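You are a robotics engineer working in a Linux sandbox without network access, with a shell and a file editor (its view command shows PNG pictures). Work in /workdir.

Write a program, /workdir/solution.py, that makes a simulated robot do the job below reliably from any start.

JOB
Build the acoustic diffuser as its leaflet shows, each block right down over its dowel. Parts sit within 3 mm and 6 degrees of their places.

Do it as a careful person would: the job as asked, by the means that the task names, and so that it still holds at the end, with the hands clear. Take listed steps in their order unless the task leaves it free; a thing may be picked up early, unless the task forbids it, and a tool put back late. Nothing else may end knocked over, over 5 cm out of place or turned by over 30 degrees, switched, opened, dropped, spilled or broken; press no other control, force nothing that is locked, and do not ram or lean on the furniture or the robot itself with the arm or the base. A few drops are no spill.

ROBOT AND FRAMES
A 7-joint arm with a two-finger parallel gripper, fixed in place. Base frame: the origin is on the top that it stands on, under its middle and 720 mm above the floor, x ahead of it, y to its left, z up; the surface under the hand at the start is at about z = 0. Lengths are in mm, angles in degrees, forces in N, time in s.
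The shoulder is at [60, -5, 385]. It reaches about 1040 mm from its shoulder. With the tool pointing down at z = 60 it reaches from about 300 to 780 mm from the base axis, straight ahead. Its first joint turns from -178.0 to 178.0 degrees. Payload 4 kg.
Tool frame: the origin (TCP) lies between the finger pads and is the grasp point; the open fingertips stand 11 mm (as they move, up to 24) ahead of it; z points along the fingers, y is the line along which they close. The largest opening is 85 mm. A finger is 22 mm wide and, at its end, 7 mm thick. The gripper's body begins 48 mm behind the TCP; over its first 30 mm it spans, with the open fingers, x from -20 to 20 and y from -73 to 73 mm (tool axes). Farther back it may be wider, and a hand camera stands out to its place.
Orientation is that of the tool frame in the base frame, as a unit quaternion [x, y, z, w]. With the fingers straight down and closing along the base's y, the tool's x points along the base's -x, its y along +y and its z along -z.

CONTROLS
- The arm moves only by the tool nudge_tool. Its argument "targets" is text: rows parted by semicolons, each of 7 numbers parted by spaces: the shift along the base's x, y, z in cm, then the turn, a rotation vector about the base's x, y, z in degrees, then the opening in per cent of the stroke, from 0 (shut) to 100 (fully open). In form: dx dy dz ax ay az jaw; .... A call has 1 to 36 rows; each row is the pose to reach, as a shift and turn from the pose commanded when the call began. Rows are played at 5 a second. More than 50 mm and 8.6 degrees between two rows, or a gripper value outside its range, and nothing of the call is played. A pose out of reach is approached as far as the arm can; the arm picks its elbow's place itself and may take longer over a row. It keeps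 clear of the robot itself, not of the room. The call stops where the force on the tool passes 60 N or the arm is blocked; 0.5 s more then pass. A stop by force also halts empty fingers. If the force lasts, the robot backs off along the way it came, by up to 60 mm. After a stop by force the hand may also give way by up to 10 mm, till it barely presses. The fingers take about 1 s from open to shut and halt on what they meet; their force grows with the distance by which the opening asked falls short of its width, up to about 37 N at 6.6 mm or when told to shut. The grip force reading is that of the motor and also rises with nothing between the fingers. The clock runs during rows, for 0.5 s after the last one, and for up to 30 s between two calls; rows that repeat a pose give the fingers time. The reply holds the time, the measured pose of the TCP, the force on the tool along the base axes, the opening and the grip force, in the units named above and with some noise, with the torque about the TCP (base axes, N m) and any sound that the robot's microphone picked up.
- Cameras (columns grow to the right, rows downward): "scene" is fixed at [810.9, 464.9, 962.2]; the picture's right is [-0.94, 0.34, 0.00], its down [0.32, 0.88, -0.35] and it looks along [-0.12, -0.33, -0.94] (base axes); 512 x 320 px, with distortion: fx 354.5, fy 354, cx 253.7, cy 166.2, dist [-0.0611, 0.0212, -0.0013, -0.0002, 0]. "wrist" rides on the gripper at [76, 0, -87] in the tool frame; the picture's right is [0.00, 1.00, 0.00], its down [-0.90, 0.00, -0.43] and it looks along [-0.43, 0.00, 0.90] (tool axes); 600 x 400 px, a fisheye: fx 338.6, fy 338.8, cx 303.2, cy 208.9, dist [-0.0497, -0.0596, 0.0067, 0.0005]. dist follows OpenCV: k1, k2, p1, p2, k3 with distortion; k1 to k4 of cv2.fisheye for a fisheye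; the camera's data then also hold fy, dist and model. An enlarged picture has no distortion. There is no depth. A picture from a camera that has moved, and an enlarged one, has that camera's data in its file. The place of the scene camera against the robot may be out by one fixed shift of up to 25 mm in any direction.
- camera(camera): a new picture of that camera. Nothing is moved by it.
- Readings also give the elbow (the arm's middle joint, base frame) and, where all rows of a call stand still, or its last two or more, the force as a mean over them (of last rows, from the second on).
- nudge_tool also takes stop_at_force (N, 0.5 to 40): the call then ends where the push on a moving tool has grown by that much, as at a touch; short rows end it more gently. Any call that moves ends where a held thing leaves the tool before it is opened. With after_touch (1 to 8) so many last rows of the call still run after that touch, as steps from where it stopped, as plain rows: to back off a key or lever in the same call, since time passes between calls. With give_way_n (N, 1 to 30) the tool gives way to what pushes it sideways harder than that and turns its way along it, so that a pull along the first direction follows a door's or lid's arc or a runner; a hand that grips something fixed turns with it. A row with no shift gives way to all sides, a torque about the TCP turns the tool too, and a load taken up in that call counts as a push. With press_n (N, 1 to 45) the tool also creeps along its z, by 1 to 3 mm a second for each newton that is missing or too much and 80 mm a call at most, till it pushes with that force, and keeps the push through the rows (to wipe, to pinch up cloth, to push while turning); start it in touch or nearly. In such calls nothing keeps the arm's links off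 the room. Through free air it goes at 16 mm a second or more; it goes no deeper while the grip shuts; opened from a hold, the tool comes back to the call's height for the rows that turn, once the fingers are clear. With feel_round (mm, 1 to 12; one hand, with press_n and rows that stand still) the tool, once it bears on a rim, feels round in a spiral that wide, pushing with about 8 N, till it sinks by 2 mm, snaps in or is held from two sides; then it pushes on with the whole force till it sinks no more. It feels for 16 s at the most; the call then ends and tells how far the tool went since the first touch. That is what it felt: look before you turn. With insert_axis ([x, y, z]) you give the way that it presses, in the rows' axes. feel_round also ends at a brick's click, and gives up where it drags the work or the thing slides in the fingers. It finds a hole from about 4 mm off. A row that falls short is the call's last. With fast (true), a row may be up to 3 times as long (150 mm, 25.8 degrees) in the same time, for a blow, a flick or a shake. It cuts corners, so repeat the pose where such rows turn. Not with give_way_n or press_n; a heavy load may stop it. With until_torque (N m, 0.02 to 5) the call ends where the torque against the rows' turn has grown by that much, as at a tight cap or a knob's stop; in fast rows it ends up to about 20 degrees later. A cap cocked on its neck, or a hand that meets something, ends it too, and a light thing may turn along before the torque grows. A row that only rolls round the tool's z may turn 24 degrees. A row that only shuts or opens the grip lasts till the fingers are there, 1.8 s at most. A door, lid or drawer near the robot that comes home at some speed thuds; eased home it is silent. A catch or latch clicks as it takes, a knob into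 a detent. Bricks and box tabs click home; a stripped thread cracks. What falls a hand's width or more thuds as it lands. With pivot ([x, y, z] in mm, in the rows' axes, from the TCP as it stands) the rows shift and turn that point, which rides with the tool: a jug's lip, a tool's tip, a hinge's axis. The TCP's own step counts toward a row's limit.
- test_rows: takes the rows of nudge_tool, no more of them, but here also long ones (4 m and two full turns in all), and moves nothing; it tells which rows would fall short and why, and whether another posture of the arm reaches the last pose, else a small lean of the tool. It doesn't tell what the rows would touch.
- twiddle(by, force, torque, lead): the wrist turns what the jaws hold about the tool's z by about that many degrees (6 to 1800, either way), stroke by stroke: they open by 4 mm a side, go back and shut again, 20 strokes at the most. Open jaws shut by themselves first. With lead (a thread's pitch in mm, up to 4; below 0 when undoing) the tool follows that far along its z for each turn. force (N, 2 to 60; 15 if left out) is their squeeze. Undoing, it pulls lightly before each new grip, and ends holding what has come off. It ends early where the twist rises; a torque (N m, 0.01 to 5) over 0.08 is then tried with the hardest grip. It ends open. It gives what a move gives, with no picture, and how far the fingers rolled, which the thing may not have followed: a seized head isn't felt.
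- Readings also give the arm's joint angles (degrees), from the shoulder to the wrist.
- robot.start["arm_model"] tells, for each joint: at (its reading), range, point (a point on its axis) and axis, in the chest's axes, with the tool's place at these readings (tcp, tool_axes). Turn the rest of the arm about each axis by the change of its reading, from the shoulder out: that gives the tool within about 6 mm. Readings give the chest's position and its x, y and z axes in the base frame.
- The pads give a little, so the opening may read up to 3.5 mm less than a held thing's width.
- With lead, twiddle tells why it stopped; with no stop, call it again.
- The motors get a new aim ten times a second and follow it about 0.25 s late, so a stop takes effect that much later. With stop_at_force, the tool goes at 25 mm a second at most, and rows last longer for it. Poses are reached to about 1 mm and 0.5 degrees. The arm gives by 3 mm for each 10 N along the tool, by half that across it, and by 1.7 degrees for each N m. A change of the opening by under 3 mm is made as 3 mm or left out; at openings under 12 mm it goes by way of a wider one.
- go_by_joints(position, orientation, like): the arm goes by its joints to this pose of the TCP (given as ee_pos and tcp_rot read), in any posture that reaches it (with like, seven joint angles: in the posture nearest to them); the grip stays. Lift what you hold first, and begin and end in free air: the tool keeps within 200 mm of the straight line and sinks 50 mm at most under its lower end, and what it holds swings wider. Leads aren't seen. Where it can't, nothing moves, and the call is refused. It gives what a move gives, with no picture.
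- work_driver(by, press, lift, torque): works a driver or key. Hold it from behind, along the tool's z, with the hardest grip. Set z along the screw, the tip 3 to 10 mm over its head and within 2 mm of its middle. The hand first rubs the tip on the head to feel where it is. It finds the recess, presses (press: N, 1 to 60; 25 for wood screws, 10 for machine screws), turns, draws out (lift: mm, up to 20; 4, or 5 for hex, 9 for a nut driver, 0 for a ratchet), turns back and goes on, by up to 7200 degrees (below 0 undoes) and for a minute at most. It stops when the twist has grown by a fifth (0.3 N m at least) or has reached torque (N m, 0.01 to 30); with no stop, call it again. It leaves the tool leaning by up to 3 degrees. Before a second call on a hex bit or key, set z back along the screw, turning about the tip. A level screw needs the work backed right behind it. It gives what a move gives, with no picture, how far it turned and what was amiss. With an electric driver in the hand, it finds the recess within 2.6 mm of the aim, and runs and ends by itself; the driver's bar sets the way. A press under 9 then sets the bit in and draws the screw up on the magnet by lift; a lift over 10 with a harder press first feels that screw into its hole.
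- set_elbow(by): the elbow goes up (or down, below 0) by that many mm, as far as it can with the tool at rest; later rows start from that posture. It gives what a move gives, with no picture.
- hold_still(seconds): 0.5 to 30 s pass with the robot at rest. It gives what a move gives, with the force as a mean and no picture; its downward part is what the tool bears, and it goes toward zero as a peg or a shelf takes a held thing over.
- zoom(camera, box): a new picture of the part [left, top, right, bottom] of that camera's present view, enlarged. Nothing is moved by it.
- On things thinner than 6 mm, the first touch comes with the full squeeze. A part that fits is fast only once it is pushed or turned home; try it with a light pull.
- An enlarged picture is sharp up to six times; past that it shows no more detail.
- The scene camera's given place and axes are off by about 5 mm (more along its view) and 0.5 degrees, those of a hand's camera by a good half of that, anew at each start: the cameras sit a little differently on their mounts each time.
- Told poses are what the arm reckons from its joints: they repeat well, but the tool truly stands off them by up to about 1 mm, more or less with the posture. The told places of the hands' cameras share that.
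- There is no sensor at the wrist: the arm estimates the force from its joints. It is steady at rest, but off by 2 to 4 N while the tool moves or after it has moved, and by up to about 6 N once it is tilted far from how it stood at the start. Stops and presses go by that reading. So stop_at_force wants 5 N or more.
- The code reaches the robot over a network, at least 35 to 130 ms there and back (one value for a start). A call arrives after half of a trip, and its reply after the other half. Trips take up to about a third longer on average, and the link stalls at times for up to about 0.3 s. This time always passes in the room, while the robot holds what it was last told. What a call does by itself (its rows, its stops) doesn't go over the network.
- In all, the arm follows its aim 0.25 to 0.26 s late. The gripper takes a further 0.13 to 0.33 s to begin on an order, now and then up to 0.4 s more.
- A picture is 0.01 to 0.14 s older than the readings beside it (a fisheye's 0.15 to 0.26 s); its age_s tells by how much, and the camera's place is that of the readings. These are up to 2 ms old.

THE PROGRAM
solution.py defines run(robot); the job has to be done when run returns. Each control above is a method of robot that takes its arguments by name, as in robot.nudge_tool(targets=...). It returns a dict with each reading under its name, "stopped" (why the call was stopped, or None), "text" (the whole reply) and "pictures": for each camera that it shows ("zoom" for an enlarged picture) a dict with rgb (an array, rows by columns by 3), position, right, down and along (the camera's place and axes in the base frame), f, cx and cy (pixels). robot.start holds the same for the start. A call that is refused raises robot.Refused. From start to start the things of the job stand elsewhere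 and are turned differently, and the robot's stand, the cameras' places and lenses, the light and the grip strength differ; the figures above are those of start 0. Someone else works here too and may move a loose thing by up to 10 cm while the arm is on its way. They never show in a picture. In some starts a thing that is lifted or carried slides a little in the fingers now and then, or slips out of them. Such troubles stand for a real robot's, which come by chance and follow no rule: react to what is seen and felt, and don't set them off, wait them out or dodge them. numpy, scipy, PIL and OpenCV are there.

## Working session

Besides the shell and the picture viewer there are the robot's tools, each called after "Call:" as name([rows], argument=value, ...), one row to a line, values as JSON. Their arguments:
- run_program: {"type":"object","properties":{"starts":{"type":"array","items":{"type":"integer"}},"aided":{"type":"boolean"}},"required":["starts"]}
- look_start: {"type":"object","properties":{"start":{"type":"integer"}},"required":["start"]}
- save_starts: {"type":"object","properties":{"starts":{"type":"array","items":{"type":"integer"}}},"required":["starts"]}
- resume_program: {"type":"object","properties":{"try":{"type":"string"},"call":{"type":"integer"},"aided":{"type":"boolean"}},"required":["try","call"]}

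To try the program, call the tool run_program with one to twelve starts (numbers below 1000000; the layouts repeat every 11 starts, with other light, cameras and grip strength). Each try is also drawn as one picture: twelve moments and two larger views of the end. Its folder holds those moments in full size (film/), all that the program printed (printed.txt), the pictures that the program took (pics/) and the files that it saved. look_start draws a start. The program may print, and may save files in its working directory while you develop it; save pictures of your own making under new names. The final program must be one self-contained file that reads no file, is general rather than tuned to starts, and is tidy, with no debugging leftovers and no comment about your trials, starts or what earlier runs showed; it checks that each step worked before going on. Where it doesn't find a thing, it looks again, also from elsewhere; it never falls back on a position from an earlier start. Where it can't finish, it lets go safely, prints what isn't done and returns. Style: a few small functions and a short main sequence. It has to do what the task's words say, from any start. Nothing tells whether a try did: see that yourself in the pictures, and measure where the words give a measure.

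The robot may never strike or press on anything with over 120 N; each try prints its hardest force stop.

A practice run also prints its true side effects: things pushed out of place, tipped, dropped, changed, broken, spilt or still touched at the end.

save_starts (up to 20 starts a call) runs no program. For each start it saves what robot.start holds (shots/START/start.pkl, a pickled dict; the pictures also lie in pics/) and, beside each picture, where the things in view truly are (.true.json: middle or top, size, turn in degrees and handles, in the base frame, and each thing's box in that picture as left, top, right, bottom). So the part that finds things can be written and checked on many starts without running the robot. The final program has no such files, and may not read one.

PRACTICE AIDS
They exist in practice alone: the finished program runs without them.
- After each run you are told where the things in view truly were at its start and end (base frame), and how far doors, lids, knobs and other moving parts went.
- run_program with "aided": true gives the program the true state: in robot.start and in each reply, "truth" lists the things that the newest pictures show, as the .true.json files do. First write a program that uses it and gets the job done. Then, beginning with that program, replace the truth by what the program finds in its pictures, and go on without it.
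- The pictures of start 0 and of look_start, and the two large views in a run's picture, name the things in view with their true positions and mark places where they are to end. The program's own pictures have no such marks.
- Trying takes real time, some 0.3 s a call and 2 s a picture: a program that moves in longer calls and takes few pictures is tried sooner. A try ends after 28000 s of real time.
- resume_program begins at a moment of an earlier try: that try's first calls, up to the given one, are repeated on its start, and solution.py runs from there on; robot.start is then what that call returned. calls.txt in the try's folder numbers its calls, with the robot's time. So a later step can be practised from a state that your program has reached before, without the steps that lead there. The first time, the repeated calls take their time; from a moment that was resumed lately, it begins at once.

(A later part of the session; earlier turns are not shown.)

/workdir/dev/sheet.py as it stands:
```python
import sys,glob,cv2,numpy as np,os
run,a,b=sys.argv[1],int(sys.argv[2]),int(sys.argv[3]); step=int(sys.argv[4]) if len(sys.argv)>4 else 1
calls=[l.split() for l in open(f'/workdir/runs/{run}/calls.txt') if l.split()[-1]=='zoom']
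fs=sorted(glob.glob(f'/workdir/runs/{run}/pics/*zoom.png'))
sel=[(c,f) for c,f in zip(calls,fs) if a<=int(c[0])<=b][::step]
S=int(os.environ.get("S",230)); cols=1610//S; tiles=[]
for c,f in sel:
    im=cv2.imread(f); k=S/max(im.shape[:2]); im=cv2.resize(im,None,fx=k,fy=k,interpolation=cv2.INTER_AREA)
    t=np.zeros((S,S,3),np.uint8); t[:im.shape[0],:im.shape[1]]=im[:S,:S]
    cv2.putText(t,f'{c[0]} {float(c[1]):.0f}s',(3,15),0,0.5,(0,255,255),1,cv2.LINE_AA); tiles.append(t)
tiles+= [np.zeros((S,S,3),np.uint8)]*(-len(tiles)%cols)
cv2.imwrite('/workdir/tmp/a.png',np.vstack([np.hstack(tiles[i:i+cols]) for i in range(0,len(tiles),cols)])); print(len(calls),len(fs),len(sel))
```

```bash
cd /workdir && sed -n 1130,1492p solution.py
```

```text
        if bent and wrist_allows(tool) and reach_margin(tool) > 10 and gap(arm_boxes(tool, WIDE_OPEN), obstacles) > 20:
            views.append((eye, tool, 1 - 0.8 * hidden(target, eye, obstacles)[0]))

    def spread(three):
        eyes, _, clear = zip(*three)
        return np.linalg.norm(np.cross(eyes[1] - eyes[0], eyes[2] - eyes[0])) * np.prod(clear)

    return [tool for _, tool, _ in max(itertools.combinations(views, 3), key=spread, default=views)]


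def route(arm, goal, load, obstacles):
    """Up, round the base and down to the goal, at the lowest height that clears everything."""
    def solids(tool):
        return np.concatenate([arm_boxes(tool, arm.opening), tool @ load])

    for height in range(int(CARRY), 400, 40):
        start, end = (within_reach(raised(tool, max(0, height - corners(solids(tool))[:, 2].min())))
                      for tool in (arm.aim, goal))
        arc = swing(start, end, arm.last_joint)
        if all(gap(solids(tool), obstacles) > 15 for tool in arc):
            return [start, *arc, goal]
    raise Trouble("no free way for the arm")


# ---------------------------------------------------------------- working

def sight_board(arm, centre):
    """Look down on a place from three sides; gives the wide pictures and the close sightings of the board."""
    pictures, sightings, board, last_joint = [], [], Thing("board", pose()), arm.last_joint
    for index in range(3):
        arm.glide(*swing(arm.aim, vantages(centre, last_joint)[index], arm.last_joint))
        pictures.append(arm.look())
        place = find_board(board, pictures[-1], [], centre)
        if place is not None:
            board, centre = board.at(place), place[:3, 3]
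            picture = arm.look(corners(grown(board.boxes, 15)))
            if min(refine(board, [picture], [], FREE)[0] for _ in range(2)) > 0.7:
                sightings.append((picture, board))
    return pictures, sightings


def first_look(robot, arm):
    """Find the board, true up the hand camera on it, and note what else those pictures show."""
    scene = Picture(robot.zoom(camera="scene", box=[0, 0, *robot.start["pictures"]["scene"]["rgb"].shape[1::-1]])
                    ["pictures"]["zoom"])
    centres = [guess_board(scene, (500, 0), 650)[1][:3, 3]] + [600 * towards(angle) for angle in (0, 35, -35, 70, -70)]
    arm.grip(WIDE_OPEN)
    arm.glide(raised(arm.aim, max(0, LOOKOUT - arm.aim[2, 3])))
    for _ in range(8):
        pictures, sightings = sight_board(arm, centres[0])
        if len(sightings) == 3:
            mount, misfit = fit_mount(sightings)
            if misfit < 3:
                break
        centres = [sightings[-1][1].middle, *centres[1:]] if sightings else centres[1:] + centres[:1]
    else:
        raise Trouble("the board was not found")
    arm.mount, board = mount, sightings[-1][1]
    bench = Bench(board.at(settled(board.pose)))
    for picture in pictures:
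        picture.pose = picture.told @ mount
        bench.track_leaflet(picture)
    for picture in pictures:
        bench.observe(picture)
    return bench


class Builder:
    """The arm's skills, each of which checks its own outcome."""

    def __init__(self, arm, bench):
        self.arm, self.bench, self.grip = arm, bench, None

    def carried(self):
        """The held block, at the pose where the hand now has it."""
        self.bench.held.pose = self.arm.pose @ np.linalg.inv(self.grip)
        return self.bench.held

    def move(self, *targets, **options):
        """Glide through the targets; tells whether that ended without a stop. Notes a block that slips out."""
        arrived = self.arm.glide(*targets, **options)
        if self.bench.held and self.arm.opening < width_of(self.bench.held, self.grip) - 6:
            self.bench.lose(self.release())
            raise Trouble("the block slipped out of the fingers")
        return arrived

    def feel(self, target):
        """Go slowly, and only as far as a touch; tells whether the way was free."""
        return self.move(target, step=2.0, stop_at_force=9)

    def approach(self, goal):
        """Go over everything else to the goal, with a fresh posture if need be; tells whether the arm got there."""
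        arm, held, obstacles = self.arm, self.bench.held, self.bench.obstacles()
        load = np.linalg.inv(self.grip) @ held.solids if held else np.empty((0, 4, 4))
        if (held or not arm.twisted) and self.move(*route(arm, goal, load, obstacles)):
            return True
        if not arm.twisted:
            return False
        self.move(route(arm, arm.aim, load, obstacles)[0])
        arm.untwist()
        return self.move(*route(arm, goal, load, obstacles))

    def travel(self, goal):
        if not self.approach(goal):
            self.bench.shunned.append(goal)
            raise Trouble("the arm was stopped on its way")
        self.arm.lift_elbow()

    def look(self, points=None):
        if self.bench.held:
            self.carried()
        return self.arm.look(points)

    def view(self, vantage, points=None):
        """A picture from the vantage, or from as near it as the arm gets."""
        if not self.bench.held and self.arm.jaw < WIDE_OPEN:
            self.move(within_reach(raised(self.arm.aim, max(0, 200 - self.arm.aim[2, 3]))))
            self.arm.jaw = WIDE_OPEN
        self.approach(vantage)
        return self.look(points)

    def inspect(self):
        """Look closely at the board from above; tells whether it is seen to stand as known."""
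        bench = self.bench
        picture = self.view(vantages(bench.board.middle, 1)[1], corners(grown(bench.board.boxes, 15)))
        if not bench.track_board(picture):
            return False
        if bench.plan():
            bench.find_seated(picture)
        return True

    def seek(self, kind, pictures, centre):
        """Take a close look at whatever in the pictures might be a fallen block of this kind."""
        bench = self.bench
        for face in bench.suspects(pictures, kind, centre, 400):
            vantage_points = close_vantages(face, self.arm.camera, bench.obstacles())
            if bench.lacks(kind) and len(vantage_points) > 1:
                around = corners(pose(face) @ box((-85, -85, -50), (85, 85, 20)))
                bench.find_fallen([self.view(vantage, around) for vantage in vantage_points], kind, face)
            bench.searched.append(face)

    def survey(self):
        """Look from one place after another until everything is accounted for."""
        bench, pictures = self.bench, []
        centre = bench.board.middle if bench.mishap is None else bench.mishap
        for vantage in vantages(centre, self.arm.last_joint):
            if bench.complete():
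                bench.searched = []
                break
            pictures.append(self.view(vantage))
            bench.observe(pictures[-1])
            if len(pictures) % 4 == 3 and (len(pictures) > 3 or bench.mishap is not None) and not bench.complete():
                self.inspect()
                for kind in filter(bench.lacks, HEIGHTS):
                    self.seek(kind, pictures, centre)
        bench.mishap = None
        if not (bench.board_found and bench.leaflet and bench.plan()):
            raise Trouble("the board or the leaflet's plan was not found")

    def close_in(self, block, grip):
        """Bring the open fingers round a block, checking from close by that all still stands as planned."""
        bench, known, planned = self.bench, len(self.bench.besides()), block.pose
        self.travel(backed(planned @ grip, 110))
        self.arm.jaw = opening_for(block, grip)
        for height in (45, 28):
            doubted = bench.observe(self.look(block.middle + lattice((-110, 110), (-110, 110), [0])))
            if (len(bench.besides()) < known or block not in bench.loose or np.abs(block.pose - planned).max() > 12
                    or comfort(bench, block, block.pose, grip) == -np.inf):
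                raise Trouble("things no longer stand as planned")
            self.move(backed(block.pose @ grip, height))
        return block not in doubted and self.feel(block.pose @ grip)

    def pick(self, block, grip):
        """Take a block and measure how it sits in the fingers."""
        arm, bench = self.arm, self.bench
        if self.close_in(block, grip):
            arm.grip(0)
            bench.loose.remove(block)
            squared = arm.opening < width_of(block, grip) + 2
            bench.held, self.grip = block, spin(-skew_of(grip)) @ grip if squared else grip
            if width_of(block, grip) - 3.5 < arm.opening < breadth_of(block, grip) + 3.5 and self.measure_hold():
                return
            self.release()
        bench.shunned.append(arm.aim)
        bench.lose(block)
        self.move(backed(arm.aim, 60))
        raise Trouble("the grasp missed")

    def measure_hold(self, picture=None):
        """Find how the block sits in the fingers, also after it has slid; tells whether that is clear."""
        block = self.carried()
        picture = picture or self.look(corners(grown(block.boxes, 20)))
        clear = fit_held(block, self.arm.pose, picture, self.bench.besides(block)) > 0.6
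        if clear:
            self.grip = np.linalg.inv(block.pose) @ self.arm.pose
        return clear

    def release(self):
        """Open the fingers and draw them clear; gives the block that they held."""
        block, self.bench.held = self.carried(), None
        self.arm.grip(min(max(opening_for(block, self.grip), self.arm.opening + 8), WIDE_OPEN))
        self.move(backed(self.arm.aim, 45))
        return block

    def align(self, place):
        """Bring the held block to a pose, making up for the arm's coarse steps."""
        self.move(place @ self.grip)
        for _ in range(3):
            error = (place - self.carried().pose)[:3, 3] * (1, 1, 0)
            if np.abs(error).max() < 0.5:
                break
            self.move(pose(error) @ self.arm.aim)

    def sight(self, local):
        """Measure the held block and the board in one picture; tells whether the board is about where it was."""
        board, height = self.bench.board, HEIGHTS[self.bench.held.kind]
        picture, expected = self.look(corners(grown(board.boxes, 5))), board.pose @ local
        if not (self.measure_hold(picture) and 5 < height - apply(self.grip, fingertip(SIDE) * UP)[0, 2] < 28):
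            raise Trouble("the block has slid too far in the fingers")
        return self.bench.track_board(picture) and np.abs(board.pose @ local - expected).max() < 12

    def hover(self, cell):
        """Carry the held block over its cell, wherever the board is now; gives its goal in the board's frame."""
        bench = self.bench
        for _ in range(4):
            ease, goal = best_turn(bench, bench.held, bench.seat(cell), self.grip)
            if ease == -np.inf:
                raise Trouble("the cell cannot be reached with this grasp")
            local = np.linalg.inv(bench.board.pose) @ goal
            self.travel(raised(goal, HEIGHTS[bench.held.kind] + 25) @ self.grip)
            if self.sight(local):
                return local
            self.survey()
        raise Trouble("the board cannot be measured")

    def insert(self, cell):
        """Bring the held block right down over the cell's dowel; tells whether it got there."""
        bench, local = self.bench, self.hover(cell)
        over_dowel = DOWEL_TOP - FLOOR + 5
        height = max([over_dowel] + [HEIGHTS[kind] + 5 for near, kind in bench.placed.items()
                                     if np.abs(np.subtract(near, cell)).max() == 1])
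        self.move(bench.board.pose @ raised(local, height) @ self.grip)
        misses = 0
        while height > 2.5 and misses < 8 and self.sight(local):
            dither = 0.7 * np.sqrt(max(misses - 1, 0)) * towards(137 * misses)
            self.align(bench.board.pose @ local @ pose(dither + height * UP))
            free = self.feel(raised(self.arm.aim, (over_dowel if height > over_dowel + 5 else -4) - height))
            height = self.carried().pose[2, 3] - bench.seat(cell)[2, 3]
            if height > 2.5 and not free:
                misses, height = misses + 1, height + 4
                self.move(raised(self.arm.pose, 4))
        return height <= 2.5

    def fit(self, cell):
        """Set the held block in its cell, let go of it, and see that it sits there."""
        bench = self.bench
        if not self.insert(cell):
            raise Trouble("the block does not go over its dowel")
        block = self.release()
        bench.loose.append(block)
        if block in bench.observe(self.look(corners(grown(bench.board.boxes, 5)))) or not bench.admit(block):
            bench.lose(block)
            raise Trouble("the block does not sit in its cell")

    def set_down(self, shy_of=()):
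        """Leave the held block on a free spot of the table, as near upright as the grasp allows."""
        bench, block = self.bench, self.bench.held
        goals = [(max(worth, -500), place) for worth, place in rests(bench, block, shy_of)]
        goal = best_goal(bench, block, goals, self.grip)[2]
        if goal is None:
            raise Trouble("there is no free spot for the block")
        self.travel(raised(goal, 110) @ self.grip)
        clear = self.measure_hold()
        bench.observe(self.look())
        room = gap(goal @ block.solids, boxes_of(bench.besides(block)))
        if room < 6 or comfort(bench, block, goal, self.grip) == -np.inf:
            raise Trouble("the spot is no longer free")
        self.move(raised(goal, 20) @ self.grip)
        self.feel(raised(self.arm.aim, -30))
        self.release()
        block.pose = settled(goal)
        bench.loose.append(block)
        if not clear:
            bench.lose(block)

    def make_way(self, blocks, wanted):
        """Bring one of the blocks into a handier pose or, if none can be grasped, clear round the wanted things."""
        bench = self.bench
        distances = {block: gap(block.boxes, boxes_of(wanted), 90) for block in bench.loose if block not in blocks}
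        for block in blocks + sorted((block for block in distances if distances[block] < 90), key=distances.get):
            shy_of = [] if block in blocks else wanted
            grasps, goals = rough_grasps(block.kind), rests(bench, block, shy_of)
            move = best_move(bench, [block], grasps, goals)
            if not move and np.linalg.norm(block.middle[:2]) > 720:
                move = best_move(bench, [block], askew(grasps), goals)
            if move:
                self.pick(*move[:2])
                return self.set_down(shy_of)
        raise Trouble("no block can be grasped")

    def advance(self, kind):
        """Take the next step towards setting one more block of this kind."""
        bench = self.bench
        self.survey()
        if bench.held:
            return self.set_down()
        blocks = bench.on_board() or [block for block in bench.loose if block.kind == kind]
        if not blocks:
            raise Trouble(f"no {kind} block is to be seen")
        cells, grasps = bench.free_cells(kind), fitting_grasps(kind)
        seats = [(0, bench.seat(cell)) for cell in cells]
        move = best_move(bench, [block for block in blocks if block.kind == kind], grasps, seats)
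        if move:
            self.pick(*move[:2])
            self.fit(cells[move[2]])
        elif bench.on_board() or any(best_goal(bench, blocks[0], seats, grip)[0] > -np.inf for _, grip in grasps):
            self.make_way(blocks, blocks)
        else:
            self.make_way([], [bench.board])

    def withdraw(self):
        """Leave nothing in the hand and take it well clear; tells whether the work is then seen to stand."""
        for _ in range(3):
            with contextlib.suppress(Trouble):
                if self.bench.held:
                    self.set_down()
        with contextlib.suppress(Trouble):
            if self.bench.held:
                self.feel(raised(self.arm.aim, -corners(self.carried().boxes)[:, 2].min() - 10))
                self.release()
            return self.inspect()


# ---------------------------------------------------------------- the job

def build_step(builder, kind):
    """Set the three blocks of one of the leaflet's steps, going on after troubles unless one keeps coming back."""
    outcomes = []
    while builder.bench.unset(kind):
        try:
            outcomes.append(builder.advance(kind))
        except Trouble as trouble:
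            outcomes.append(str(trouble))
            if outcomes[-5:].count(str(trouble)) == 5:
                raise
        if len(outcomes) > 45:
            raise Trouble("too many attempts came to nothing")


def run(robot):
    arm = Arm(robot)
    try:
        builder = Builder(arm, first_look(robot, arm))
    except Trouble as trouble:
        return print(f"Not done: {trouble}. No block is set.")
    try:
        for kind in HEIGHTS:
            build_step(builder, kind)
    except Trouble as trouble:
        left = ", ".join(f"{builder.bench.unset(kind)} {kind}" for kind in HEIGHTS)
        print(f"Not done: {trouble}. Blocks still to be set: {left}.")
    if not builder.withdraw():
        print("A last look does not confirm that the diffuser stands as it was built.")
```

```bash
cd /workdir && S=160 python3 dev/sheet.py 032_start203 70 290
```

```text
151 151 78
```

View /workdir/tmp/a.png

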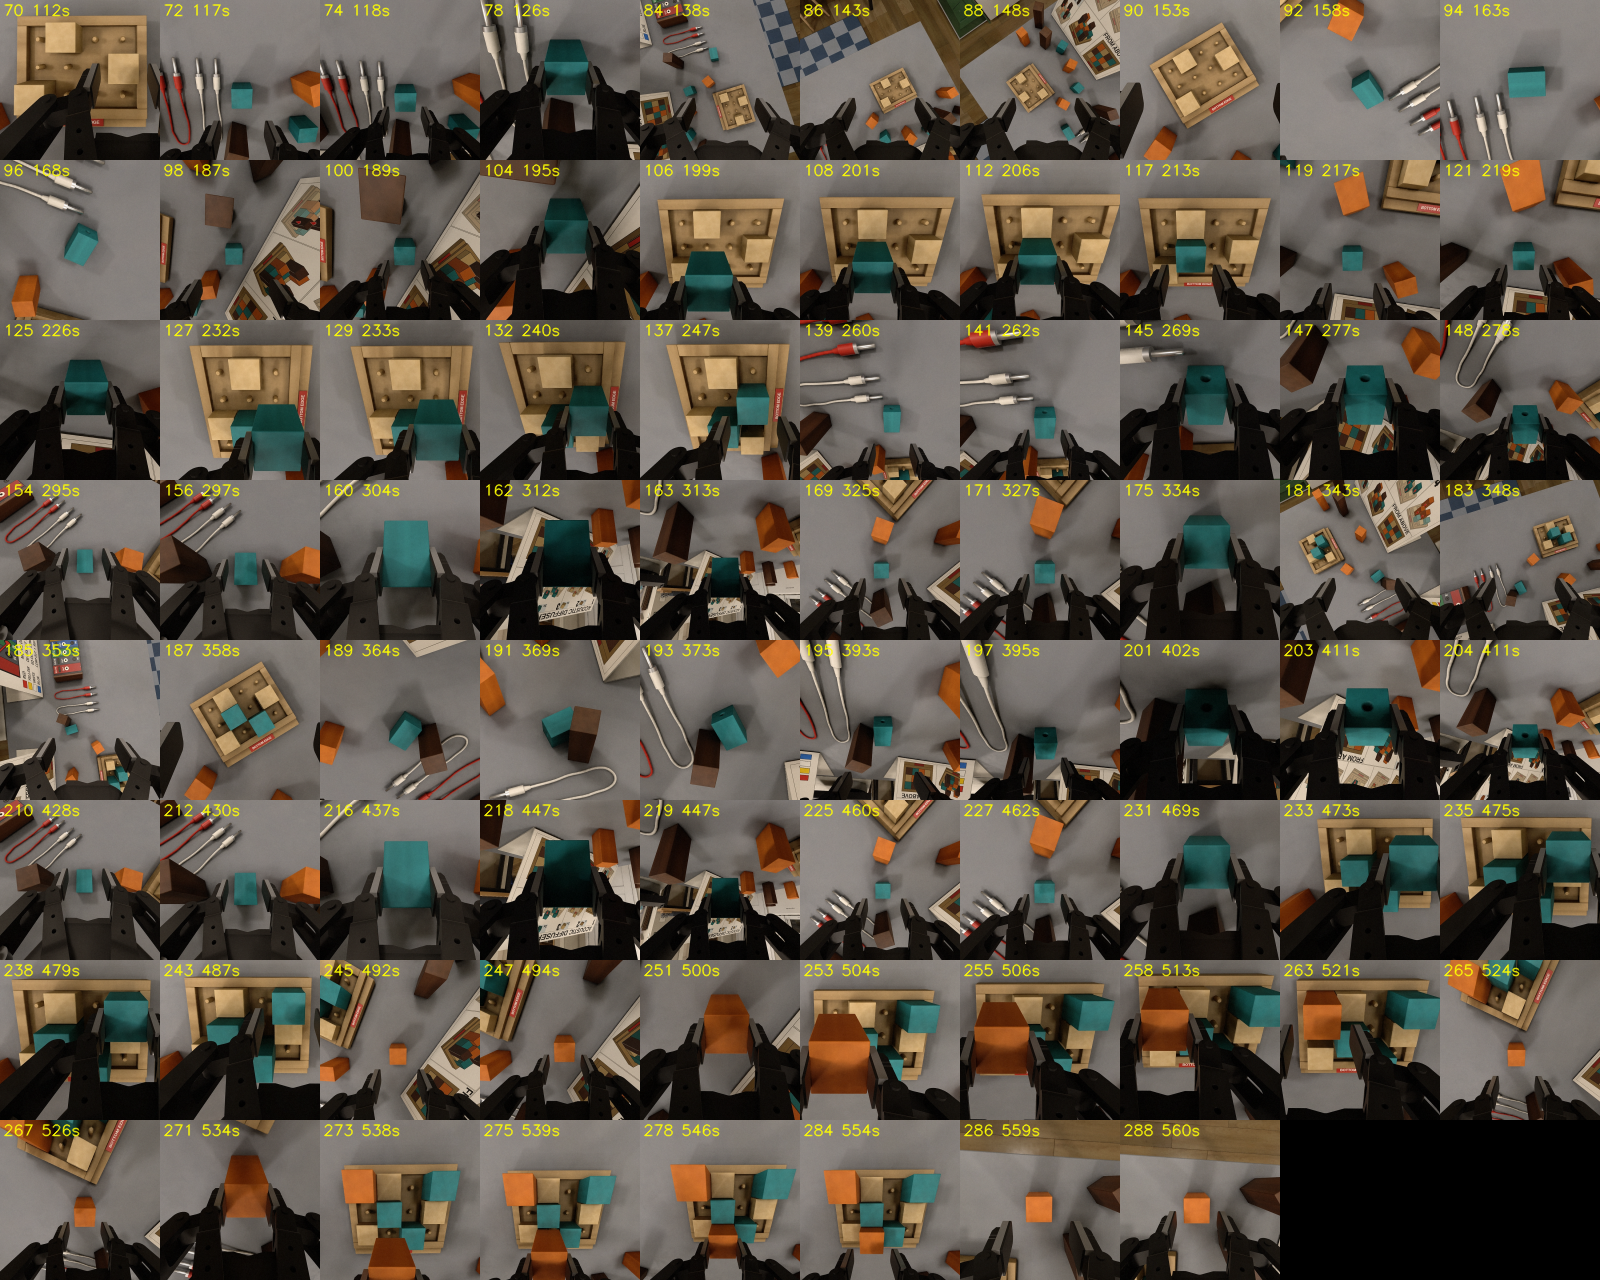

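```bash
cd /workdir && S=160 python3 dev/sheet.py 032_start203 286 441 && cp tmp/a.png tmp/s203b.png; for s in 200 201 202 204 205 206 207 208 209 210 211; do S=115 python3 dev/sheet.py 032_start$s 13 999 && cp tmp/a.png tmp/s$s.png; done
```

```text
151 151 50
95 95 88
91 91 84
120 120 113
92 92 85
98 98 91
99 99 92
93 93 86
89 89 82
98 98 91
102 102 95
112 112 105
```

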